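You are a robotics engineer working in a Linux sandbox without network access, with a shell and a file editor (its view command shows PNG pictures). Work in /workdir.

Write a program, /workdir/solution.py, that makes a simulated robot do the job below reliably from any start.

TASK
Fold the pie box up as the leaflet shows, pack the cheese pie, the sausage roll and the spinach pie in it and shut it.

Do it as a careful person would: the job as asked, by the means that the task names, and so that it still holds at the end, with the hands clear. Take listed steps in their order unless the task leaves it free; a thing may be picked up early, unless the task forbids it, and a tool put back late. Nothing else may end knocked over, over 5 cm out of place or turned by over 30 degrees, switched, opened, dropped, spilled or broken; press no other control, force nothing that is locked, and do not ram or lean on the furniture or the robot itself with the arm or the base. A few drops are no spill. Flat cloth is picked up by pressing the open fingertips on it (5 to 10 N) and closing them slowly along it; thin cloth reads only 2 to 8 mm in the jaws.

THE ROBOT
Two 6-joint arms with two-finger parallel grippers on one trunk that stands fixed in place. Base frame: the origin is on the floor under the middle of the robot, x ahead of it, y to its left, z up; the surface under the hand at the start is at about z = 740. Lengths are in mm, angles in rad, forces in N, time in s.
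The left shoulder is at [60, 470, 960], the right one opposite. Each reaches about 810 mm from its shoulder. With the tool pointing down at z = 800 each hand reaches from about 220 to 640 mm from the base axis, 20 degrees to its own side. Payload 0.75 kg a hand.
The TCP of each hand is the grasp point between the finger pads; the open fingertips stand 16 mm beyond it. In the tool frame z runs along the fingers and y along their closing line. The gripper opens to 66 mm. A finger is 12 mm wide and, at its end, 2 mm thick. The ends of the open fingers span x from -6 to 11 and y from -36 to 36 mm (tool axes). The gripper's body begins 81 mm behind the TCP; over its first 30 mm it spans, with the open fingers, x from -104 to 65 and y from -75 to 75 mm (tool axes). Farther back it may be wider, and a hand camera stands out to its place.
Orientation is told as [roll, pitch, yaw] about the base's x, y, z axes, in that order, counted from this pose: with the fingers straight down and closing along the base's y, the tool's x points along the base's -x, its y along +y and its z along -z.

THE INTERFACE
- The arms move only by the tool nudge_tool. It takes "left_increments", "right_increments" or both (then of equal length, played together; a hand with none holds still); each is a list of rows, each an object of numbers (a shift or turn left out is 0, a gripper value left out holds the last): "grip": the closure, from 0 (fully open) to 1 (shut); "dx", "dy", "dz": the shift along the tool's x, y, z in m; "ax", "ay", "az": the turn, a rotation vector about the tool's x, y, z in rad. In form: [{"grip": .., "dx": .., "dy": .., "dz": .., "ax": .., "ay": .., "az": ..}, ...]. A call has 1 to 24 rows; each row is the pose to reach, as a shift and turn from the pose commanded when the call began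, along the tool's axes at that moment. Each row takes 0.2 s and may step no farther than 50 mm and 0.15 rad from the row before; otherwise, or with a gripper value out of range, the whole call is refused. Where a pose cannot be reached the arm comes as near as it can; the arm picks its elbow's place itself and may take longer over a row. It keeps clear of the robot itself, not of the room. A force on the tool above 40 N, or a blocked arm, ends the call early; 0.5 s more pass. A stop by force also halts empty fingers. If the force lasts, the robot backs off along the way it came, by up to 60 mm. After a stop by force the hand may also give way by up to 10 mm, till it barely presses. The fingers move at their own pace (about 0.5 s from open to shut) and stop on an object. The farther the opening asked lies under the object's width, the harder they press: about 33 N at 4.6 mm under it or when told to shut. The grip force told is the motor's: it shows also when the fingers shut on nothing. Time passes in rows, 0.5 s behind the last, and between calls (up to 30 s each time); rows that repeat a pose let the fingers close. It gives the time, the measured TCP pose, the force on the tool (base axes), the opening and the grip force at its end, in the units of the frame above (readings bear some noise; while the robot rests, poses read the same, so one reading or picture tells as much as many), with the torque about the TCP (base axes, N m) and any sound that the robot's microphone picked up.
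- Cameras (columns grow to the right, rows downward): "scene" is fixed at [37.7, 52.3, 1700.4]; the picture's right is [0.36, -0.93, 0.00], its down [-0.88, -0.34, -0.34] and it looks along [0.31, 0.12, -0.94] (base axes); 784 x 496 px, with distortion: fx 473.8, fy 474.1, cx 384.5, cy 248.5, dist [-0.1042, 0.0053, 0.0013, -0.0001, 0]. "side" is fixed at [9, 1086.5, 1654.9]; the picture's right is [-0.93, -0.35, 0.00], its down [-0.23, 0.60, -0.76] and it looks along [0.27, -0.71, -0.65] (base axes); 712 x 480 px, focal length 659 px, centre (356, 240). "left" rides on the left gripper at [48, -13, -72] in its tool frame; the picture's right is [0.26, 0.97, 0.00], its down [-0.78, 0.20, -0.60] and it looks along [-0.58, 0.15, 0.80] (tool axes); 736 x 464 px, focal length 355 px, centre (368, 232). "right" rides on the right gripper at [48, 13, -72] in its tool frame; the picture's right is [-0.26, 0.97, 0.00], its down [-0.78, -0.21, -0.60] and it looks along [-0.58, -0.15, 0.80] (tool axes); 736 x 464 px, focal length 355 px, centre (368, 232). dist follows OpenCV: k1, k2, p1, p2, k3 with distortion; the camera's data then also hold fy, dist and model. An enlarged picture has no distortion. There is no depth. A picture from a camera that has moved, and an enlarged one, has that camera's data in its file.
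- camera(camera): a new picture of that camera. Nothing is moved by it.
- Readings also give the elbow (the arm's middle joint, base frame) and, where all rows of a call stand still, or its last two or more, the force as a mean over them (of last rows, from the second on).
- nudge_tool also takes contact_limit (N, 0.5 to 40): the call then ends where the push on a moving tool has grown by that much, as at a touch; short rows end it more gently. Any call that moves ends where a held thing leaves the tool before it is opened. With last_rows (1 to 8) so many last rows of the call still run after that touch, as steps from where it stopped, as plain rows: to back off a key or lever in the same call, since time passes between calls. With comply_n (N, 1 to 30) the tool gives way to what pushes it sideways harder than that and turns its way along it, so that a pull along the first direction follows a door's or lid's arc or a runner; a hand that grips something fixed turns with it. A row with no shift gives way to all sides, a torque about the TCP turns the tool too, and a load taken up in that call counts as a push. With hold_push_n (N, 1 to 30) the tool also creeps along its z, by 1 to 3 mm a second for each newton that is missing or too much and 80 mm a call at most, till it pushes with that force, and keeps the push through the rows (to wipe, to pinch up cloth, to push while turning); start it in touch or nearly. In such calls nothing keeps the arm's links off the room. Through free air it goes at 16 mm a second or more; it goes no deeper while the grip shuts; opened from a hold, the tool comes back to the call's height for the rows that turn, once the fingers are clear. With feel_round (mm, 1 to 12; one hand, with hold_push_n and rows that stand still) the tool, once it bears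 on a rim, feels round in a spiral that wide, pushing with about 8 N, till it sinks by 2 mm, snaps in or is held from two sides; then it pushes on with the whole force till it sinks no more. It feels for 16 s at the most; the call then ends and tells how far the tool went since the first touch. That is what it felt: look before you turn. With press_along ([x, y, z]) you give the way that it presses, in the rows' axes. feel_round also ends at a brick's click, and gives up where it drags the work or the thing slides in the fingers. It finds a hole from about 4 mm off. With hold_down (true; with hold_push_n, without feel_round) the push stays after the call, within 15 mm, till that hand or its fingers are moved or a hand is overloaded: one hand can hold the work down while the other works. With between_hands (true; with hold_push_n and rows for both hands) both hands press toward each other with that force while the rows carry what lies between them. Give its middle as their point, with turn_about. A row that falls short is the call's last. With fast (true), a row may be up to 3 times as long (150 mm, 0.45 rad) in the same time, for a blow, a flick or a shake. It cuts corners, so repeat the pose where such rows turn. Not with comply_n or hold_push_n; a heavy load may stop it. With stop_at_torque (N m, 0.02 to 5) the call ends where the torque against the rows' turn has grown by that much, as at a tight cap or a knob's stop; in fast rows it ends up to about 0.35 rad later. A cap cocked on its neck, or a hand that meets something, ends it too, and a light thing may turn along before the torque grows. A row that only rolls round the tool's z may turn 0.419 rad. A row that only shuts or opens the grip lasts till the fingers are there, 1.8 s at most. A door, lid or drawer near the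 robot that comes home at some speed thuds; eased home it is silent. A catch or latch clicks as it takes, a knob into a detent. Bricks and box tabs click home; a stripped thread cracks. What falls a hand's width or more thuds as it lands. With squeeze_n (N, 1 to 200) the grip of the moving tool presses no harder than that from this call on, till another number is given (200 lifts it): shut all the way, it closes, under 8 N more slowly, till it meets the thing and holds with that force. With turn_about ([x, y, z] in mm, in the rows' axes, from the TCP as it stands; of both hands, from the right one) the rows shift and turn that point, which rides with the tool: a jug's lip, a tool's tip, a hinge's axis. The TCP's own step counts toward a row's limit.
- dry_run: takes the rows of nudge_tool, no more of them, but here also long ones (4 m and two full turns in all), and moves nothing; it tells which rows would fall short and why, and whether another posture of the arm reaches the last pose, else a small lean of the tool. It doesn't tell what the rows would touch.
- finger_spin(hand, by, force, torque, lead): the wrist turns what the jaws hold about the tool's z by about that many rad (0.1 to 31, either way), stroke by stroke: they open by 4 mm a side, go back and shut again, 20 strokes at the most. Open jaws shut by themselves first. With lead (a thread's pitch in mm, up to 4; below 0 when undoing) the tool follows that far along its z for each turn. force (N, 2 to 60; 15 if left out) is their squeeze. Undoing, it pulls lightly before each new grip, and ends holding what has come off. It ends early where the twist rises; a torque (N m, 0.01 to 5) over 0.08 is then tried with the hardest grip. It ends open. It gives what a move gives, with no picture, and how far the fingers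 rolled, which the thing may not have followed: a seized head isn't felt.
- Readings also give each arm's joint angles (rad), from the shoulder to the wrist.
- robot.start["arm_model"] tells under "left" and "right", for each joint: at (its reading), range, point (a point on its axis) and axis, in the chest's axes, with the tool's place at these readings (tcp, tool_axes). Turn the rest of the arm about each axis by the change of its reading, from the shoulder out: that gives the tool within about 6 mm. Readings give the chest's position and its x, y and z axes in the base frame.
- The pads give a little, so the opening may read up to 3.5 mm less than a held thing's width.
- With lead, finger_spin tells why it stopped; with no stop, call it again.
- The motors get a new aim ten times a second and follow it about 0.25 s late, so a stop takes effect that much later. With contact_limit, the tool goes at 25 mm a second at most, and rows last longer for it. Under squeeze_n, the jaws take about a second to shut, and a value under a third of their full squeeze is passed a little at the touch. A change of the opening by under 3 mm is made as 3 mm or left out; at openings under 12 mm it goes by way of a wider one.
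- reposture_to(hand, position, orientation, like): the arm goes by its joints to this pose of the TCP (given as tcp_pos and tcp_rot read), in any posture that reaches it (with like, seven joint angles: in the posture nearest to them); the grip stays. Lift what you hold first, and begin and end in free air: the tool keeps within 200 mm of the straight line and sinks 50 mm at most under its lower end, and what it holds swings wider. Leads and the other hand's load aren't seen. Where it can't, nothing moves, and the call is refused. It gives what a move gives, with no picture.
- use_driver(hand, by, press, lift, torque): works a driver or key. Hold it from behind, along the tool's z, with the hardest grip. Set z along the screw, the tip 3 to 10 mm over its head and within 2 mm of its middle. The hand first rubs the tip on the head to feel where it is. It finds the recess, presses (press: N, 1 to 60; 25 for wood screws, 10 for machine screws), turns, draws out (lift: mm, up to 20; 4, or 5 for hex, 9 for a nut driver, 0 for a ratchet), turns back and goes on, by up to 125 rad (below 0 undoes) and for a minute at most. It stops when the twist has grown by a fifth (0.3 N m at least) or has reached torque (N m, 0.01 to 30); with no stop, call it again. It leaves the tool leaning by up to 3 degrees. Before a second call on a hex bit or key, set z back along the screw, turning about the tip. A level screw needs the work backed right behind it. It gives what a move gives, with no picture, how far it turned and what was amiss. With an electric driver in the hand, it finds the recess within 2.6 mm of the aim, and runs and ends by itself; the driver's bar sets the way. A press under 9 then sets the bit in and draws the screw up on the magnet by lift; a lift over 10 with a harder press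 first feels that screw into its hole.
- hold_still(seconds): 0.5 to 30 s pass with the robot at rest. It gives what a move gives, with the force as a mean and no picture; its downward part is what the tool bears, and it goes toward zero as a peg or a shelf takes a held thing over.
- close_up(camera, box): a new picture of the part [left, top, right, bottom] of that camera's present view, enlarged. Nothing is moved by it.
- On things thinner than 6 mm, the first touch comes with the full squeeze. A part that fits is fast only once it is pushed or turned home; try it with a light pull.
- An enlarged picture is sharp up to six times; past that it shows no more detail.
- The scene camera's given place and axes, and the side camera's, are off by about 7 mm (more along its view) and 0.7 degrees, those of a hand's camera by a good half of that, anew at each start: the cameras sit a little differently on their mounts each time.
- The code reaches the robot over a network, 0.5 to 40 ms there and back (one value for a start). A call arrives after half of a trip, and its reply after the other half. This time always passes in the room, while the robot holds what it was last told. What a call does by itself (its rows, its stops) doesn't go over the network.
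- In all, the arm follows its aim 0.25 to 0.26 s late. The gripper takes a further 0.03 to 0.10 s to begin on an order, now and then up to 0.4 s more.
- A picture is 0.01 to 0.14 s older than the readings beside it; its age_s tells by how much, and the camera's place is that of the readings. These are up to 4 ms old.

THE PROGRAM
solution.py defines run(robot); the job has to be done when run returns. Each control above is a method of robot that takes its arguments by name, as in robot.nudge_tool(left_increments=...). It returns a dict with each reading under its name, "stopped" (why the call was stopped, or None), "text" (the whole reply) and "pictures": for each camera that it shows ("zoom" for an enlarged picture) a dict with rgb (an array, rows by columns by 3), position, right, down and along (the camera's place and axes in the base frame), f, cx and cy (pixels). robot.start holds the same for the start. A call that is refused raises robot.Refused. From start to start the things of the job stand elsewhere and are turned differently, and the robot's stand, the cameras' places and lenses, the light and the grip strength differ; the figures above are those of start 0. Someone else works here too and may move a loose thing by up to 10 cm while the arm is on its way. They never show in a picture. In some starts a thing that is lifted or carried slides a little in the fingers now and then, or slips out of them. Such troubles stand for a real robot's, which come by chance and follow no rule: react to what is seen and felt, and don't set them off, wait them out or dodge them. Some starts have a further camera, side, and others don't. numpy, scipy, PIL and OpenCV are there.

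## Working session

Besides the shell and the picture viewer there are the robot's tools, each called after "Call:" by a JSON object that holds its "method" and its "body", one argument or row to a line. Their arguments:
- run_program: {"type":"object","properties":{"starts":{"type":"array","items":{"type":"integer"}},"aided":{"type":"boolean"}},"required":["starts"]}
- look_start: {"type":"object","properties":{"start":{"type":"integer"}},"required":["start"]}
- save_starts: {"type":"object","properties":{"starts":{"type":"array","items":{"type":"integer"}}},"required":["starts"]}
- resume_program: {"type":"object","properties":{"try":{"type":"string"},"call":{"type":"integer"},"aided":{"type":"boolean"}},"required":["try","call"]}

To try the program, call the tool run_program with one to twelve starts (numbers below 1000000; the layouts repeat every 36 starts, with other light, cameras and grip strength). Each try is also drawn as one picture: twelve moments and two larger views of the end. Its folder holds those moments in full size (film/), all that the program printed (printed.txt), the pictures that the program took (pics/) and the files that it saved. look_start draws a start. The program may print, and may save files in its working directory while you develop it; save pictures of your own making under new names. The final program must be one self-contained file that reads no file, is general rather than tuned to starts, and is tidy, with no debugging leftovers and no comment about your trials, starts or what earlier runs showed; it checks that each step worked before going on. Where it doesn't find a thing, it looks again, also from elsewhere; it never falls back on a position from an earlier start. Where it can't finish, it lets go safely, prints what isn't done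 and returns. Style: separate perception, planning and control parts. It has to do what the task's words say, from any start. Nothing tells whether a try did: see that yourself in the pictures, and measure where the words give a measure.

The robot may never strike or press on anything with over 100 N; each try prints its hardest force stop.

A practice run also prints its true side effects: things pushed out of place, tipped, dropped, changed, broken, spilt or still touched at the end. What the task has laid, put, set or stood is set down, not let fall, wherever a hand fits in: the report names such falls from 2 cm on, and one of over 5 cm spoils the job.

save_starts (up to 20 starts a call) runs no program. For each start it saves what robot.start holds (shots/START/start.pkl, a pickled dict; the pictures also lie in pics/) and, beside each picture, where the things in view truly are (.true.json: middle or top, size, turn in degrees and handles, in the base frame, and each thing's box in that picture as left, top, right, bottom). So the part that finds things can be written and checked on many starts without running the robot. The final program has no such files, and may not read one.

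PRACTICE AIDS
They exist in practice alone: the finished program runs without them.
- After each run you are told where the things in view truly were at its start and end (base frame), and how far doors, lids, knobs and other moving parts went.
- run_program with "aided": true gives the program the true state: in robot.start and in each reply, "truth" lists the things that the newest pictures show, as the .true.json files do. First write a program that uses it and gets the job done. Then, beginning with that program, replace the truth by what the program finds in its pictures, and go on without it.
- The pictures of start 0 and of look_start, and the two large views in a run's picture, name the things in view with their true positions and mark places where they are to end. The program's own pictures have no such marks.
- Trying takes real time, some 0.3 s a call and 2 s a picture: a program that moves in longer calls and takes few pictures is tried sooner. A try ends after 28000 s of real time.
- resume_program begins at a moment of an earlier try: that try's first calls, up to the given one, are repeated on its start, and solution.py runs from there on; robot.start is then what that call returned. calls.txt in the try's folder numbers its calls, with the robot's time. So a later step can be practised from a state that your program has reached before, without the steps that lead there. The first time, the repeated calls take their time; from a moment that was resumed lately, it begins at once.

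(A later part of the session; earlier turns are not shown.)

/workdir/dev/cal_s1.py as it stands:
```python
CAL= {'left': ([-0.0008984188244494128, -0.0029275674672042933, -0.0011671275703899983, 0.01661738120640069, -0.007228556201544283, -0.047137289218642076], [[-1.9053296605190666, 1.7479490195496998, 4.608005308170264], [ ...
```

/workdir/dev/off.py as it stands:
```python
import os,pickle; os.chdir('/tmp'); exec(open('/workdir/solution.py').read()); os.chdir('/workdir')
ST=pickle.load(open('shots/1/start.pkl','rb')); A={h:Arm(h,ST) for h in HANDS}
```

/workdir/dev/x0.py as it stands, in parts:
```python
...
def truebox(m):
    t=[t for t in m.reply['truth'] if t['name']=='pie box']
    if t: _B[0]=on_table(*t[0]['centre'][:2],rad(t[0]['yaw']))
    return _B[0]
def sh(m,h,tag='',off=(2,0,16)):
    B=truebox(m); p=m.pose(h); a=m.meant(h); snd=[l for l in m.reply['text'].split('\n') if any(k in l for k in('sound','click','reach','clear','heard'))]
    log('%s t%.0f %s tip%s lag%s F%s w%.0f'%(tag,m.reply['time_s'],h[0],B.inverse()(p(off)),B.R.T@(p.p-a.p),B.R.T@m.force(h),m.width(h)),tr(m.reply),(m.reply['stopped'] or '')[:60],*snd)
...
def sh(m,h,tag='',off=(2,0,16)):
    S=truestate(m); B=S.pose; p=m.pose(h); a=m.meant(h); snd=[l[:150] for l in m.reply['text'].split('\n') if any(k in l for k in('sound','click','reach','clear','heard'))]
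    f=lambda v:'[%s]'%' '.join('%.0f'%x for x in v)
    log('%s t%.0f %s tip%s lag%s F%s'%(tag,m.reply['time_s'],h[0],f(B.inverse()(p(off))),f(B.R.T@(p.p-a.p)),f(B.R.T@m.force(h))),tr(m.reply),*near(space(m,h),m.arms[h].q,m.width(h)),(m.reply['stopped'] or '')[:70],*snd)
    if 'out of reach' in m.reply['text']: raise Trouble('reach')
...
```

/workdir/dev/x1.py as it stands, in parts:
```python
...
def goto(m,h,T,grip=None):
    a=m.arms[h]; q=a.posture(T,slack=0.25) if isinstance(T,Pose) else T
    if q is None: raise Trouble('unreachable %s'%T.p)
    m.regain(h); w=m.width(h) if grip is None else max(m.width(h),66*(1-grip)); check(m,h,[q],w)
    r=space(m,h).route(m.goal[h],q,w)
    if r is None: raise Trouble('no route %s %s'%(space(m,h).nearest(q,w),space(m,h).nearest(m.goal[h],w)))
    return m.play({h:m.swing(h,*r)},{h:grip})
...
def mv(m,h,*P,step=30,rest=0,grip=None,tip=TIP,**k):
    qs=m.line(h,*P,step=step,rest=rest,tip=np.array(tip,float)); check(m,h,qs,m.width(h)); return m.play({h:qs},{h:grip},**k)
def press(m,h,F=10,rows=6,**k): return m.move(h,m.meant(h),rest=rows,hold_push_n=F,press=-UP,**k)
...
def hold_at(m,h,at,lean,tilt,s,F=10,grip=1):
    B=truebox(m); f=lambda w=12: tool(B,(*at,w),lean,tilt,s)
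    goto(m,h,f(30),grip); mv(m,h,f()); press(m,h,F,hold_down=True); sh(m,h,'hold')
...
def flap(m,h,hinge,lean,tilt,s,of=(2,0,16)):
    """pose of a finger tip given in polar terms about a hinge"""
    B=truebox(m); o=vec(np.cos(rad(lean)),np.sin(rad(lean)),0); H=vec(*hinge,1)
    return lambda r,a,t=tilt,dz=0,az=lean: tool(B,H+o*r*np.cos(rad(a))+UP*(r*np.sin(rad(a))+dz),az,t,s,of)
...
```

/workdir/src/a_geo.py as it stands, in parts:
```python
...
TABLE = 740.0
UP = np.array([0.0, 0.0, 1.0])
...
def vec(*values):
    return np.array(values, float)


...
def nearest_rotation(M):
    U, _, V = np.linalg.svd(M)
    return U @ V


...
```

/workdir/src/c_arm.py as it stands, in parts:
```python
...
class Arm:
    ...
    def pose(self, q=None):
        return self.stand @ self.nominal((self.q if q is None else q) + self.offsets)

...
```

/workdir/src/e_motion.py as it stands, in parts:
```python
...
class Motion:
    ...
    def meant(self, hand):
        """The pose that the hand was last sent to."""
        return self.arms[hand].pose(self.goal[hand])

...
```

```bash
cd /workdir; ./lg
```

```text
runs/026_start1
hold t112 l tip[-23 48 2] lag[3 -0 -0] F[-5 1 11] box(388,181,-14) LT=0 
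s-down t121 r tip[-35 -135 3] lag[-4 -1 -0] F[-3 -8 5] box(389,180,-14) LT=0 
slid t123 r tip[-31 -125 3] lag[1 -5 -0] F[-3 -16 6] box(391,183,-14) LT=0 
arc12 t124 r tip[-34 -114 13] lag[-2 -2 -1] F[-2 -8 1] box(392,185,-14) LT=0 
arc24 t126 r tip[-33 -107 27] lag[-1 -2 1] F[-3 -10 1] box(392,185,-14) LT=0 
arc40 t127 r tip[-34 -95 43] lag[-1 -2 0] F[-3 -10 1] box(392,184,-14) LT=0 
arc54 t128 r tip[-34 -80 56] lag[-1 -1 -1] F[-1 -11 -0] box(392,184,-14) LT=0 
at[78, 8, 45] t130 r tip[-31 -139 5] lag[-1 -3 -7] F[1 4 -2] box(392,184,-14) LT=0 
regain t130 r tip[-29 -138 6] lag[1 -2 -6] F[2 1 1] box(392,184,-14) LT=0 
at[56, 12, 45] t132 r tip[-31 -115 9] lag[-1 -2 -3] F[-2 -5 3] box(392,184,-14) LT=0 
at[48, 50, 45] t134 r tip[-31 -92 33] lag[-1 -3 -5] F[-2 -5 2] box(392,184,-14) LT=0 
at[44, 100, 45] t136 r tip[-30 -54 40] lag[-0 -3 -4] F[-2 -7 1] box(392,184,-14) LT=0 
at[44, 135, 50] t137 r tip[-30 -30 28] lag[-0 -2 -4] F[-2 -7 2] box(392,184,-14) LT=0 
at[44, 155, 50] t139 r tip[-32 -23 13] lag[-1 -4 -6] F[-3 -8 3] box(393,184,-14) LT=0 
pressed t141 r tip[-33 -19 5] lag[-2 -0 -0] F[-3 -9 7] box(393,184,-14) LT=0 
at[48, 120, 50] t152 r tip[-32 -41 27] lag[-1 -5 -16] F[2 8 -4] box(393,184,-14) LT=0 
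at[55, 70, 45] t154 r tip[-33 -84 39] lag[-2 -5 -14] F[2 8 -3] box(393,184,-14) LT=0 
at[90, 50, 45] t156 r tip[-32 -121 58] lag[-1 -4 -12] F[1 6 -2] box(393,184,-14) LT=0 
 t156 l tip[-27 46 49] lag[3 2 -3] F[2 1 -3] box(393,184,-14) LT=0 
```

```bash
cd /workdir; cat >> dev/x1.py <<'E'
def tipshot(m,h,of,half=40):
    s=1 if h=='left' else -1; R=nearest_rotation(np.array([[0.26*s,0.97,0],[-0.78,0.2*s,-0.6],[-0.58,0.15*s,0.8]])); q=R@(np.array(of)-vec(48,-13*s,-72)); x,y=355*q[:2]/q[2]+(368,232)
    m.robot.close_up(camera=h,box=[int(x-half*1.5),int(y-half),int(x+half*1.5),int(y+half)])
E
cat > dev/e5.py <<'E'
def go(m):
    hold_at(m,'right',(70,-10),0,30,0 if 0 else 180,F=15)
    for (hinge,L,tilt) in(((-159.6,0),62.7,8),((-88.5,-85),54.5,14),((-88.5,85),54.5,20),((-83,190),55,26)):
        h='left'; s=180; of=(2,-34,16); lean=180; f=flap(m,h,hinge,lean,tilt,s,of); inw=truebox(m).R@vec(1,0,0)
        s=0; of=(2,34,16); f=flap(m,h,hinge,lean,tilt,s,of)
        goto(m,h,f(L+12,0,dz=30),0); mv(m,h,f(L+12,0,dz=9)); press(m,h,2)
        w0=m.meant(h)(of)[2]-TABLE-1
        mv(m,h,f(L-12,0,dz=w0),step=3,rest=1,hold_push_n=2,press=-UP,tip=of); sh(m,h,'slid%d'%tilt,of); tipshot(m,h,of)
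        T=m.meant(h)
        for c in(10,24): mv(m,h,T+c*UP+(4+c*.3)*inw,step=4,tip=of); sh(m,h,'up%d'%c,of)
        tipshot(m,h,of)
        mv(m,h,T+24*UP-35*inw,T+50*UP-35*inw,tip=of)
E
./mk dev/cal_s1.py dev/x1.py dev/e5.py; python3 dev/fake.py
```

```text
Traceback (most recent call last):
  File "/workdir/dev/fake.py", line 38, in <module>
    run(F); print('\n'.join(l[:200] for l in _out[-int(os.environ.get('N',3)):]))
    ~~~^^^
  File "<string>", line 716, in run
  File "<string>", line 785, in go
TypeError: unsupported operand type(s) for -: 'Pose' and 'float'
```

```bash
cd /workdir; sed -i 's/T+24\*UP-35\*inw,T+50\*UP-35\*inw/T+(24*UP-35*inw),T+(50*UP-35*inw)/' dev/e5.py; ./mk dev/cal_s1.py dev/x1.py dev/e5.py; python3 dev/fake.py
```

```text
slid26 t47 l tip[-123 192 2] lag[3 2 0] F[0 0 0] box(371,172,-96) 
up10 t49 l tip[-116 193 20] lag[3 2 9] F[0 0 0] box(371,172,-96) 
up24 t50 l tip[-112 192 34] lag[3 2 9] F[0 0 0] box(371,172,-96) 
```

Call:
{"method": "resume_program", "body": {
  "try": "runs/016_start1",
  "call": 31,
  "aided": true
}}

```text
start 1: the program ran to its end; ended at 128 s after 46 calls; force stops 0; side effects: pie box is still touched; picture: runs/027_start1/film.png
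truly, at the start (base frame, mm): pie box middle [371.0, 172.0, 741.0], turned -96.0 degrees; cheese pie middle [526.0, -306.0, 754.0], turned 54.0 degrees; pie box inside top [375.0, 171.0, 742.0], turned -96.0 degrees; sausage roll middle [455.0, -255.0, 755.0], turned 54.0 degrees; spinach pie middle [383.0, -203.0, 754.0], turned 54.0 degrees; pastry tray middle [455.0, -255.0, 744.0], turned 54.0 degrees; pie box front wall middle [281.0, 181.0, 741.0], turned to 0.0 degrees (shut 90.0, open 0.0); pie box right front ear middle [271.0, 67.0, 741.0], turned to -0.0 degrees (shut 90.0, open 0.0); pie box right outer wall middle [359.0, 49.0, 741.0], turned to -0.0 degrees (shut 90.0, open 0.0); pie box right wall top middle [356.0, 15.0, 741.0], turned to 0.0 degrees (shut 90.0, open 0.0); pie box back wall middle [461.0, 163.0, 741.0], turned to -0.0 degrees (shut 90.0, open 0.0); pie box right back ear middle [448.0, 49.0, 741.0], turned to 0.0 degrees (shut 90.0, open 0.0); pie box right inner wall middle [352.0, -18.0, 741.0], turned to 0.0 degrees (shut 90.0, open 0.0); pie box left front ear middle [294.0, 294.0, 741.0], turned to -0.0 degrees (shut 90.0, open 0.0); pie box left outer wall middle [383.0, 294.0, 741.0], turned to -0.0 degrees (shut 90.0, open 0.0); pie box left back ear middle [471.0, 277.0, 741.0], turned to 0.0 degrees (shut 90.0, open 0.0)
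truly, at the end (base frame, mm): pie box middle [378.0, 184.0, 741.0], turned -97.0 degrees; cheese pie middle [526.0, -306.0, 754.0], turned 54.0 degrees; pie box inside top [382.0, 183.0, 742.0], turned -97.0 degrees; sausage roll middle [455.0, -255.0, 755.0], turned 54.0 degrees; spinach pie middle [383.0, -203.0, 754.0], turned 54.0 degrees; pie box right outer wall middle [363.0, 62.0, 741.0], turned to 0.0 degrees (shut 90.0, open 0.0); pie box left lid wing middle [571.0, 267.0, 741.0], turned to -0.0 degrees (shut 90.0, open 0.0); pie box right wall top middle [359.0, 28.0, 741.0], turned to -0.0 degrees (shut 90.0, open 0.0); pie box right front ear middle [276.0, 81.0, 741.0], turned to 0.0 degrees (shut 90.0, open 0.0); pie box right back ear middle [453.0, 59.0, 741.0], turned to 0.0 degrees (shut 90.0, open 0.0); pie box front wall middle [289.0, 195.0, 741.0], turned to 0.0 degrees (shut 90.0, open 0.0); pie box right inner wall middle [355.0, -6.0, 741.0], turned to -0.0 degrees (shut 90.0, open 0.0); pie box left back ear middle [481.0, 286.0, 741.0], turned to 0.1 degrees (shut 90.0, open 0.0); pie box back wall middle [468.0, 173.0, 741.0], turned to 0.0 degrees (shut 90.0, open 0.0); pie box lid middle [557.0, 162.0, 741.0], turned to -0.1 degrees (shut 90.0, open 0.0); pie box tuck flap middle [642.0, 151.0, 741.0], turned to 0.0 degrees (shut 90.0, open 0.0)
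truly, parts that move: pie box front wall turns from 90 (shut) to 0 (open) degrees: 0 at the start, 0 to 0.1 on the way, 0 at the end; pie box right front ear turns from 90 (shut) to 0 (open) degrees: -0 at the start, -0 to -0 on the way, 0 at the end; pie box right outer wall turns from 90 (shut) to 0 (open) degrees: -0 at the start, -0 to -0 on the way, 0 at the end; pie box right wall top turns from 90 (shut) to 0 (open) degrees: 0 at the start, 0 to 0 on the way, -0 at the end; pie box back wall turns from 90 (shut) to 0 (open) degrees: -0 at the start, -0 to -0 on the way, 0 at the end; pie box right back ear turns from 90 (shut) to 0 (open) degrees: 0 at the start, 0 to 0 on the way, 0 at the end; pie box right inner wall turns from 90 (shut) to 0 (open) degrees: 0 at the start, 0 to 0 on the way, -0 at the end; pie box left front ear turns from 90 (shut) to 0 (open) degrees: -0 at the start, -0.1 to -0 on the way, -0 at the end
```

```bash
cd /workdir; ./lg 60 4 400 1:
```

```text
runs/027_start1
hold t83 r tip[67 -16 5] lag[-10 -2 0] F[10 -5 15] box(375,179,-96) 
slid8 t91 l tip[-206 2 2] lag[2 2 0] F[-1 -4 0] box(376,181,-96) 
up10 t92 l tip[-200 -0 11] lag[2 1 -1] F[-1 -2 -4] box(376,181,-96) 
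up24 t93 l tip[-196 0 25] lag[1 1 -1] F[-1 -0 -2] box(376,181,-96) 
slid14 t102 l tip[-134 -81 2] lag[-4 4 -0] F[-6 -4 7] box(376,182,-96) 
up10 t103 l tip[-123 -83 12] lag[0 2 -0] F[-1 -1 -2] box(376,182,-96) 
up24 t104 l tip[-118 -83 26] lag[1 2 -0] F[0 -1 -4] box(376,182,-96) 
slid20 t113 l tip[-142 88 1] lag[-12 4 -0] F[-5 -6 4] box(377,183,-96) 
up10 t114 l tip[-142 86 5] lag[-19 3 -6] F[-7 -0 -3] box(377,183,-96) LBE=4 
up24 t116 l tip[-120 81 19] lag[-1 -3 -6] F[-1 0 -2] box(377,183,-96) 
slid26 t124 l tip[-139 188 1] lag[-10 2 -0] F[-3 -5 3] box(378,184,-97) leaflet/housing:4 
up10 t126 l tip[-124 183 4] lag[-3 -4 -7] F[-0 -0 -2] box(378,184,-97) 
up24 t127 l tip[-119 183 17] lag[-2 -4 -8] F[-1 -0 -3] box(378,184,-97) 
```

View /workdir/pics/m.png

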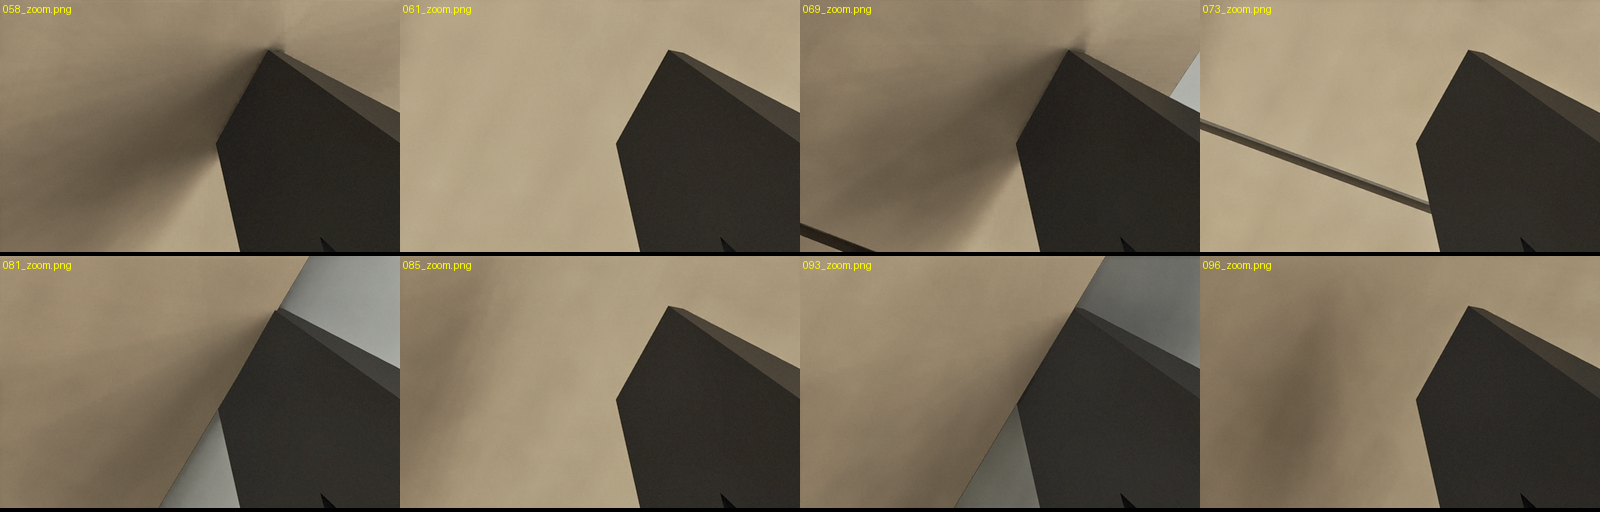

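```bash
cd /workdir; cat > dev/e5.py <<'E'
def go(m):
    hold_at(m,'right',(70,-10),0,30,180,F=25)
    for (hinge,L,tilt) in(((-88.5,-85),54.5,8),((-88.5,85),54.5,14),((-83,190),55,20),((-159.6,0),62.7,14)):
        h='left'; lean=180; inw=truebox(m).R@vec(1,0,0)
        s=0; of=(2,34,16); f=flap(m,h,hinge,lean,tilt,s,of)
        z=lambda:'%.1f'%(m.pose(h)(of)[2]-TABLE)
        goto(m,h,f(L+14,0,dz=30),0); mv(m,h,f(L+14,0,dz=9)); press(m,h,5,8); sh(m,h,'down'+z(),of)
        for ov in(12,28):
            w0=m.meant(h)(of)[2]-TABLE-1
            mv(m,h,f(L-ov,0,dz=w0),step=3,rest=1,hold_push_n=5,press=-UP,tip=of); sh(m,h,'slid%d '%tilt+z(),of)
        T=m.meant(h)
        for c in(8,16,30,45): mv(m,h,T+(c*UP+(c*c/110)*inw),step=3,tip=of); sh(m,h,'up%d'%c,of)
        mv(m,h,T+(45*UP-60*inw),T+(70*UP-60*inw),tip=of); sh(m,h,'off',of)
E
./mk dev/cal_s1.py dev/x1.py dev/e5.py; python3 dev/fake.py
```

```text
up30 t72 l tip[-184 4 39] lag[2 3 8] F[0 0 0] box(371,172,-96) 
up45 t74 l tip[-174 3 54] lag[2 3 8] F[0 0 0] box(371,172,-96) 
off t75 l tip[-256 4 79] lag[-2 4 8] F[0 0 0] box(371,172,-96) 
```

Call:
{"method": "resume_program", "body": {
  "try": "runs/016_start1",
  "call": 31,
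  "aided": true
}}

```text
start 1: the program ran to its end; ended at 153 s after 50 calls; force stops 1, the hardest at 40 N; side effects: pie box is still touched; picture: runs/028_start1/film.png
truly, at the start (base frame, mm): pie box middle [371.0, 172.0, 741.0], turned -96.0 degrees; cheese pie middle [526.0, -306.0, 754.0], turned 54.0 degrees; pie box inside top [375.0, 171.0, 742.0], turned -96.0 degrees; sausage roll middle [455.0, -255.0, 755.0], turned 54.0 degrees; spinach pie middle [383.0, -203.0, 754.0], turned 54.0 degrees; pastry tray middle [455.0, -255.0, 744.0], turned 54.0 degrees; pie box front wall middle [281.0, 181.0, 741.0], turned to 0.0 degrees (shut 90.0, open 0.0); pie box right front ear middle [271.0, 67.0, 741.0], turned to -0.0 degrees (shut 90.0, open 0.0); pie box right outer wall middle [359.0, 49.0, 741.0], turned to -0.0 degrees (shut 90.0, open 0.0); pie box right wall top middle [356.0, 15.0, 741.0], turned to 0.0 degrees (shut 90.0, open 0.0); pie box back wall middle [461.0, 163.0, 741.0], turned to -0.0 degrees (shut 90.0, open 0.0); pie box right back ear middle [448.0, 49.0, 741.0], turned to 0.0 degrees (shut 90.0, open 0.0); pie box right inner wall middle [352.0, -18.0, 741.0], turned to 0.0 degrees (shut 90.0, open 0.0); pie box left front ear middle [294.0, 294.0, 741.0], turned to -0.0 degrees (shut 90.0, open 0.0); pie box left outer wall middle [383.0, 294.0, 741.0], turned to -0.0 degrees (shut 90.0, open 0.0); pie box left back ear middle [471.0, 277.0, 741.0], turned to 0.0 degrees (shut 90.0, open 0.0)
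truly, at the end (base frame, mm): pie box middle [380.0, 127.0, 741.0], turned -98.0 degrees; cheese pie middle [526.0, -306.0, 754.0], turned 54.0 degrees; pie box inside top [384.0, 126.0, 742.0], turned -98.0 degrees; sausage roll middle [455.0, -255.0, 755.0], turned 54.0 degrees; spinach pie middle [383.0, -203.0, 754.0], turned 54.0 degrees; pie box front wall middle [291.0, 140.0, 741.0], turned to 0.5 degrees (shut 90.0, open 0.0); pie box back wall middle [470.0, 114.0, 741.0], turned to -0.0 degrees (shut 90.0, open 0.0); pie box right outer wall middle [363.0, 5.0, 741.0], turned to -0.0 degrees (shut 90.0, open 0.0); pie box left inner wall middle [408.0, 316.0, 742.0], turned to -0.0 degrees (shut 90.0, open 0.0); pie box right front ear middle [276.0, 27.0, 741.0], turned to 0.2 degrees (shut 90.0, open 0.0); pie box left wall top middle [403.0, 283.0, 741.0], turned to 0.0 degrees (shut 90.0, open 0.0); pie box right back ear middle [452.0, 1.0, 741.0], turned to 0.3 degrees (shut 90.0, open 0.0); pie box left outer wall middle [398.0, 249.0, 741.0], turned to 0.3 degrees (shut 90.0, open 0.0); pie box right wall top middle [358.0, -29.0, 741.0], turned to 0.0 degrees (shut 90.0, open 0.0); pie box left front ear middle [309.0, 253.0, 742.0], turned to 1.0 degrees (shut 90.0, open 0.0); pie box left back ear middle [485.0, 228.0, 741.0], turned to 0.1 degrees (shut 90.0, open 0.0)
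truly, parts that move: pie box front wall turns from 90 (shut) to 0 (open) degrees: 0 at the start, 0 to 0.5 on the way, 0.5 at the end; pie box right front ear turns from 90 (shut) to 0 (open) degrees: -0 at the start, -0 to 0.2 on the way, 0.2 at the end; pie box right outer wall turns from 90 (shut) to 0 (open) degrees: -0 at the start, -0 to 0.1 on the way, -0 at the end; pie box right wall top turns from 90 (shut) to 0 (open) degrees: 0 at the start, 0 to 0 on the way, 0 at the end; pie box back wall turns from 90 (shut) to 0 (open) degrees: -0 at the start, -0 to -0 on the way, -0 at the end; pie box right back ear turns from 90 (shut) to 0 (open) degrees: 0 at the start, 0 to 0.3 on the way, 0.3 at the end; pie box right inner wall turns from 90 (shut) to 0 (open) degrees: 0 at the start, 0 to 0 on the way, -0 at the end; pie box left front ear turns from 90 (shut) to 0 (open) degrees: -0 at the start, -0 to 1 on the way, 1 at the end
```

```bash
cd /workdir; W=150 ./lg 60
```

```text
runs/028_start1
hold t83 r tip[67 -15 5] lag[-14 -0 0] F[12 -6 21] box(377,183,-96) 
down-0.1 t88 l tip[-148 -88 -0] lag[2 2 -0] F[-3 -3 18] box(380,188,-97) 
slid8 0.1 t91 l tip[-144 -87 0] lag[-19 2 -0] F[-21 -7 13] box(380,189,-96) 
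slid8 0.6 t93 l tip[-145 -86 1] lag[0 0 0] F[1 2 -1] box(385,181,-91) LFE=1 stopped in row 7 (right hand): the force on the tool passed its limit 
up8 t94 l tip[-145 -85 11] lag[-0 1 2] F[0 -1 -3] box(385,181,-91) LFE=1 
up16 t96 l tip[-143 -82 20] lag[-0 4 3] F[-0 -0 -3] box(385,181,-91) LFE=1 
up30 t97 l tip[-137 -83 33] lag[0 3 2] F[-1 -0 -4] box(385,181,-91) LFE=1 
up45 t99 l tip[-128 -83 48] lag[-2 4 3] F[-1 -1 -3] box(385,181,-91) LFE=1 
off t100 l tip[-204 -76 74] lag[1 4 4] F[0 -1 -3] box(385,181,-91) LFE=1 
down0.7 t106 l tip[-157 89 1] lag[-0 4 0] F[-1 -1 9] box(385,181,-91) 
slid14 0.6 t108 l tip[-143 87 1] lag[-1 1 -0] F[-2 -4 1] box(383,170,-91) 
slid14 1.0 t110 l tip[-142 90 1] lag[-6 6 0] F[-5 -5 7] box(383,161,-92) 
up8 t112 l tip[-142 81 4] lag[-2 -1 -6] F[-0 -0 -3] box(383,159,-93) 
up16 t113 l tip[-139 81 10] lag[-1 -0 -7] F[-1 -2 -3] box(383,159,-93) 
up30 t114 l tip[-133 81 25] lag[-1 -1 -6] F[-0 -1 -4] box(383,159,-93) 
up45 t116 l tip[-124 81 39] lag[-2 -1 -7] F[-1 -0 -2] box(383,159,-93) 
off t118 l tip[-202 78 63] lag[-2 -1 -8] F[-0 -1 -3] box(383,159,-93) 
down0.9 t123 l tip[-151 191 1] lag[1 1 -0] F[-2 -2 7] box(383,159,-93) 
slid20 1.4 t126 l tip[-140 194 1] lag[-14 4 -0] F[-6 -8 5] box(383,159,-93) leaflet/housing:5 
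slid20 1.9 t128 l tip[-139 179 2] lag[-4 2 -0] F[-4 -8 6] box(382,154,-99) 
up8 t129 l tip[-137 175 3] lag[-2 -2 -7] F[-1 -1 -2] box(382,153,-99) 
up16 t130 l tip[-134 174 8] lag[-0 -4 -10] F[1 3 -2] box(382,153,-99) 
up30 t132 l tip[-126 173 20] lag[1 -5 -12] F[-0 -1 -2] box(382,153,-99) 
up45 t134 l tip[-118 175 35] lag[-1 -4 -12] F[-1 -1 -2] box(382,153,-99) 
off t135 l tip[-197 168 62] lag[-2 -3 -10] F[1 -0 -2] box(382,153,-99) LFE=1 
down0.6 t141 l tip[-236 -4 1] lag[0 -4 -0] F[-0 -3 9] box(382,153,-99) LFE=1 
slid14 1.2 t143 l tip[-222 -2 1] lag[-4 -1 -0] F[-4 -3 3] box(382,146,-99) LFE=1 
slid14 0.8 t145 l tip[-222 5 1] lag[-3 2 0] F[-3 -3 6] box(380,128,-98) LFE=1 
up8 t146 l tip[-218 -1 6] lag[2 -2 -3] F[-1 -0 -4] box(380,127,-98) LFE=1 
up16 t148 l tip[-217 -1 14] lag[1 -3 -3] F[-1 -0 -2] box(380,127,-98) LFE=1 
up30 t149 l tip[-212 -1 28] lag[-0 -3 -2] F[-1 -1 -2] box(380,127,-98) LFE=1 
up45 t151 l tip[-202 -2 43] lag[0 -3 -2] F[-2 0 -3] box(380,127,-98) LFE=1 
off t152 l tip[-279 -1 68] lag[1 -4 -3] F[-0 -0 -2] box(380,127,-98) LFE=1 
```

```bash
cd /workdir; ls; ls dev src runs; wc -l src/* dev/*.py
```

```text
__pycache__
dev
lg
mk
parts.py
pics
runs
shots
show.py
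solution.py
src
start0
t.py
dev:
cal1.pkl
cal1.py
cal2.py
cal3.py
cal_s1.py
e1.py
e2.py
e3.py
e4.py
e5.py
fake.py
kin.py
lib0.py
mont.py
off.py
sil.py
stiff.py
vis.py
x0.py
x1.py

runs:
002_start1
003_start1
004_start1
005_start1
006_start1
007_start1
008_start1
009_start1
010_start1
011_start1
012_start1
013_start1
014_start1
015_start1
015_start10
016_start1
017_start1
018_start1
019_start1
020_start1
021_start1
022_start1
023_start1
024_start1
025_start1
026_start1
027_start1
028_start1

src:
a_geo.py
b_box.py
c_arm.py
d_space.py
e_motion.py
  140 src/a_geo.py
   88 src/b_box.py
   80 src/c_arm.py
  116 src/d_space.py
  157 src/e_motion.py
   58 dev/cal1.py
   39 dev/cal2.py
   20 dev/cal3.py
    1 dev/cal_s1.py
   15 dev/e1.py
   10 dev/e2.py
   44 dev/e3.py
    9 dev/e4.py
   13 dev/e5.py
   38 dev/fake.py
   21 dev/kin.py
   83 dev/lib0.py
   16 dev/mont.py
    2 dev/off.py
   11 dev/sil.py
   26 dev/stiff.py
   28 dev/vis.py
  137 dev/x0.py
   54 dev/x1.py
 1206 total
```

```bash
cd /workdir; cat src/a_geo.py src/b_box.py src/c_arm.py
```

```text
from copy import copy
from functools import lru_cache

import cv2
import numpy as np
from scipy.ndimage import map_coordinates
from scipy.optimize import least_squares
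from scipy.sparse.csgraph import dijkstra
from scipy.spatial.transform import Rotation

rad, deg = np.radians, np.degrees

TABLE = 740.0
UP = np.array([0.0, 0.0, 1.0])
HANDS = ("left", "right")
FINGERS_DOWN = np.diag([-1.0, 1.0, -1.0])


def vec(*values):
    return np.array(values, float)


def norm(v):
    return float(np.linalg.norm(v))


def unit(v):
    return np.asarray(v, float) / norm(v)


def cross_matrix(v):
    return np.array([[0.0, -v[2], v[1]], [v[2], 0.0, -v[0]], [-v[1], v[0], 0.0]])


def turn(v):
    """The rotation matrix of a rotation vector."""
    return cv2.Rodrigues(np.asarray(v, float))[0]


def turn_vector(R):
    return Rotation.from_matrix(R).as_rotvec()


def nearest_rotation(M):
    U, _, V = np.linalg.svd(M)
    return U @ V


def wrap(angle):
    return (angle + np.pi) % (2 * np.pi) - np.pi


class Pose:
    """A rigid frame: rotation R and place p."""

    def __init__(self, p=(0, 0, 0), R=None):
        self.p = np.array(p, float)
        self.R = np.eye(3) if R is None else R

    def __call__(self, points):
        return np.asarray(points, float) @ self.R.T + self.p

    def __matmul__(self, other):
        return Pose(self(other.p), self.R @ other.R)

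    def __add__(self, shift):
        return Pose(self.p + shift, self.R)

    def inverse(self):
        return Pose(-self.R.T @ self.p, self.R.T)

    def toward(self, other, share):
        w = turn_vector(other.R @ self.R.T)
        return Pose(self.p + share * (other.p - self.p), turn(share * w) @ self.R)

    def gap(self, other):
        return norm(other.p - self.p), norm(turn_vector(other.R @ self.R.T))


def small_pose(x):
    return Pose(x[:3], turn(x[3:]))


def on_table(x, y, yaw):
    return Pose((x, y, TABLE), turn((0, 0, yaw)))



class Solid:
    """A convex solid: its bounding planes (outward normals and offsets) and points along its edges."""

    PLANES = 12

    def __init__(self, normals, offsets, points):
        index = np.minimum(np.arange(self.PLANES), len(offsets) - 1)
        lengths = np.linalg.norm(np.array(normals, float), axis=1)
        self.normals, self.offsets = (np.array(normals) / lengths[:, None])[index], (offsets / lengths)[index]
        self.points = np.array(points, float)

    def placed(self, pose):
        solid = copy(self)
        solid.normals = self.normals @ pose.R.T
        solid.offsets, solid.points = self.offsets + solid.normals @ pose.p, pose(self.points)
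        return solid


def frustum(lower, upper, spacing=20):
    """The solid between two level rectangles, each given as (x0, x1, y0, y1, z)."""
    slope = (np.array(upper[:4], float) - lower[:4]) / (upper[4] - lower[4])
    normals, offsets = [-UP, UP], [-lower[4], upper[4]]
    for i, (axis, sign) in enumerate(((0, -1), (0, 1), (1, -1), (1, 1))):
        normals.append(sign * (np.eye(3)[axis] - slope[i] * UP))
        offsets.append(sign * (lower[i] - slope[i] * lower[4]))
    ends = [np.array([(x0, y0, z), (x1, y0, z), (x1, y1, z), (x0, y1, z)], float) for x0, x1, y0, y1, z in (lower, upper)]
    edges = [(a, b) for end in ends for a, b in zip(end, np.roll(end, 1, 0))] + list(zip(*ends))
    points = [np.linspace(a, b, 2 + int(norm(b - a) / spacing)) for a, b in edges]
    return Solid(normals, offsets, np.unique(np.vstack(points), axis=0))


def block(x0, x1, y0, y1, z0, z1, spacing=20):
    return frustum((x0, x1, y0, y1, z0), (x0, x1, y0, y1, z1), spacing)


class Solids:
    """Named solids, stacked so that all their distances from others are found at once."""

    def __init__(self, solids):
        self.names = list(solids)
        self.normals = np.vstack([s.normals for s in solids.values()]).astype(np.float32)
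        self.offsets = np.concatenate([s.offsets for s in solids.values()]).astype(np.float32)
        self.points = np.vstack([s.points for s in solids.values()]).astype(np.float32)
        self.starts = np.cumsum([0] + [len(s.points) for s in solids.values()])[:-1]

    def reach(self, other):
        outside = (self.normals @ other.points.T - self.offsets[:, None]).reshape(len(self.names), Solid.PLANES, -1)
        return np.minimum.reduceat(outside.max(1), other.starts, axis=1)

    def gaps(self, other):
        """The distance of each solid here from each solid there, on the low side; below zero where they overlap."""
        return np.minimum(self.reach(other), other.reach(self).T)


class Panel:
    """One panel of the blank: its outline on the flat blank and the crease by which it hangs on its parent.

    On the blank, u runs along the box's long side to its right and v toward the lid.
    """

    def __init__(self, parent, outward, hinge, outline):
        self.parent, self.hinge = parent, hinge
        self.outward = vec(*outward, 0)
        self.axis = np.cross(self.outward, UP)
        self.pivot = self.outward * hinge + UP
        corners = np.array(outline, float)
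        if cv2.contourArea(corners.astype(np.float32), oriented=True) < 0:
            corners = corners[::-1]
        self.corners = np.c_[corners, np.ones(len(corners))]
        rim, normals = [], []
        for a, b in zip(self.corners, np.roll(self.corners, -1, 0)):
            count = max(1, round(norm(b - a) / 4))
            rim += [a + (b - a) * (i + 0.5) / count for i in range(count)]
            normals += [np.cross(unit(b - a), UP)] * count
        self.rim, self.normals = np.array(rim), np.array(normals)
        hull = cv2.convexHull(corners.astype(np.float32))[:, 0].astype(float)
        sides = [np.cross(unit(np.r_[b - a, 0]), UP) for a, b in zip(hull, np.roll(hull, -1, 0))]
        self.solid = Solid(sides + [UP, -UP], [n[:2] @ a for n, a in zip(sides, hull)] + [2, 0], self.rim[::2])

    def folded(self, angle):
        R = turn(self.axis * angle)
        return Pose(self.pivot - R @ self.pivot, R)


def mirrored(half):
    return half + [(-u, v) for u, v in half[::-1]]


def blank_panels():
    ear = [(88.5, 60.2), (139, 60.3), (143, 64.8), (143, 105), (118, 119), (88.5, 121)]
    wing = [(83, 124.3), (91.7, 125.8), (101.3, 130), (111.7, 137.6), (120, 146.3), (128, 156.3), (138.1, 172),
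            (138.1, 212.4), (83, 232)]
    notch = [(4, -112.3), (8.7, -116.2), (11, -122.7)]
    panels = {
        "floor": Panel(None, (0, 1), 0, mirrored([(90.7, -58.5), (90.7, 58.5)])),
        "front": Panel("floor", (0, -1), 58.5, mirrored(notch + [(88.5, -122.7), (88.5, -58.5)])),
        "back": Panel("floor", (0, 1), 58.5, mirrored([(88.5, 58.5), (88.5, 122.7)])),
        "lid": Panel("back", (0, 1), 122.7, mirrored([(83, 122.7), (83, 236.5)])),
        "tuck": Panel("lid", (0, 1), 236.5, mirrored([(78.6, 236.5), (78.6, 273), (76.4, 282.5), (71, 289.2),
                                                     (65, 293.3), (56.5, 294.8)])),
    }
    for name, s in SIDES.items():
        def add(part, parent, hinge, outline):
            panels[name + " " + part] = Panel(parent, (s, 0), hinge, [(s * u, v) for u, v in outline])

        add("front ear", "front", 88.5, [(u, -v) for u, v in ear])
        add("back ear", "back", 88.5, ear)
        add("outer", "floor", 90.7, [(90.7, -59.4), (154.8, -59.4), (154.8, 59.4), (90.7, 59.4)])
        add("top", name + " outer", 154.8, [(154.8, -56.3), (159.6, -56.3), (159.6, 56.3), (154.8, 56.3)])
        tab = [(222.3, 53.3), (222.3, 43), (224, 41), (224, 21), (222.3, 19)]
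        add("inner", name + " top", 159.6, [(159.6, 56.3)] + tab + [(u, -v) for u, v in tab[::-1]] + [(159.6, -56.3)])
        add("wing", "lid", 83, wing)
    return panels


SIDES = {"left": -1, "right": 1}
PANELS = blank_panels()


class Box:
    """The state of the box: where its floor lies and how far each crease is folded, in degrees."""

    def __init__(self, pose, angles=None):
        self.pose = pose
        self.angles = {**dict.fromkeys(PANELS, 0.0), **(angles or {})}

    @property
    def yaw(self):
        return np.arctan2(self.pose.R[1, 0], self.pose.R[0, 0])

    def but(self, angles):
        return Box(self.pose, {**self.angles, **angles})

    def frames(self):
        """For each panel, the pose that takes points of the flat blank to where they are now."""
        frames = {None: self.pose}
        for name, panel in PANELS.items():
            frames[name] = frames[panel.parent] @ panel.folded(rad(self.angles[name]))
        del frames[None]
        return frames

JOINTS = [0, 1, 3, 4, 5, 6]
WRIST = 200.0
TIP = vec(2, 0, 16)


class Arm:
    """Kinematics of one arm. Joint angles are readings, poses are where the tool truly is."""

    def __init__(self, name, start):
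        model = start["arm_model"][name]
        chest = Pose(start["chest position"], nearest_rotation(np.array(start["chest axes"]).T))
        self.name = name
        self.zero = np.array(model["at"])[JOINTS]
        self.limits = np.array(model["range"])[JOINTS]
        self.comfort = self.limits + (0.06, -0.06)
        self.comfort[2, 0], self.comfort[3], self.comfort[4, 0] = 0.55, (-1.7, 1.7), 0.25
        self.points = chest(np.array(model["point"])[JOINTS])
        self.axes = np.array([chest.R @ unit(a) for a in np.array(model["axis"])[JOINTS]])
        self.tool = chest @ Pose(model["tcp"], nearest_rotation(np.array(model["tool_axes"]).T))
        self.shoulder = self.points[1]
        self.side = np.sign(self.shoulder[1])
        self.offsets = np.zeros(6)
        self.stand = Pose()
        self.mount = Pose()
        self.q = self.zero.copy()
        self.home = self.posture(Pose((330, self.side * 450, 1030), FINGERS_DOWN))

    def chain(self, q):
        """The nominal tool pose with the joints' axes and points."""
        R, t = np.eye(3), np.zeros(3)
        axes, points = np.empty((6, 3)), np.empty((6, 3))
        for i in range(6):
            axes[i], points[i] = R @ self.axes[i], R @ self.points[i] + t
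            R = R @ turn(self.axes[i] * (q[i] - self.zero[i]))
            t = points[i] - R @ self.points[i]
        return Pose(t, R) @ self.tool, axes, points

    def nominal(self, q):
        return self.chain(q)[0]

    def pose(self, q=None):
        return self.stand @ self.nominal((self.q if q is None else q) + self.offsets)

    def solve(self, pose, seed, tip=TIP, slack=0.01):
        """Joint readings that bring the tip to its place in the pose, or None.

        Joint limits and stretched or singular postures are kept off; for that the tool may turn by slack.
        """
        goal = self.stand.inverse() @ pose
        place, q = goal(tip), np.clip(seed, *self.comfort.T) + self.offsets
        low, high = self.comfort.T + self.offsets
        for _ in range(40):
            now, axes, points = self.chain(q)
            error = np.r_[place - now(tip), 20 * turn_vector(goal.R @ now.R.T)]
            J = np.vstack([np.cross(axes, now(tip) - points).T, 20 * axes.T])
            free = np.ones(6, bool)
            for _ in range(3):
                step = np.linalg.solve((J * free).T @ (J * free) + 0.3 * np.eye(6), (J * free).T @ error)
                free &= ~((q <= low) & (step < 0) | (q >= high) & (step > 0))
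            if np.abs(step).max() < 2e-4:
                break
            q = np.clip(q + step * min(1.0, 0.4 / np.abs(step).max()), low, high)
        return q - self.offsets if norm(error[:3]) < 1.5 and norm(error[3:]) < 20 * slack else None

    def posture(self, pose, tip=TIP, slack=0.01):
        """The same without a posture to start from."""
        wrist = pose.p - WRIST * pose.R[:, 2] - self.shoulder
        if norm(wrist) > 600 + 200 * slack:
            return None
        q = vec(np.arctan2(wrist[1], wrist[0]) * self.axes[0, 2], 0.3, 1.5, 0, 1.2, 0)
        now = self.nominal(q)
        tilted = turn(np.cross(now.R[:, 2], pose.R[:, 2])) @ now.R
        roll = turn_vector(tilted.T @ pose.R)[2] * np.sign(self.axes[5] @ self.tool.R[:, 2])
        for guess in [roll] + [roll - np.sign(roll) * 2 * np.pi] * int(abs(roll) > 2):
            q[5] = guess
            found = self.solve(pose, q, tip, slack)
            if found is not None:
                return found
        return None
```

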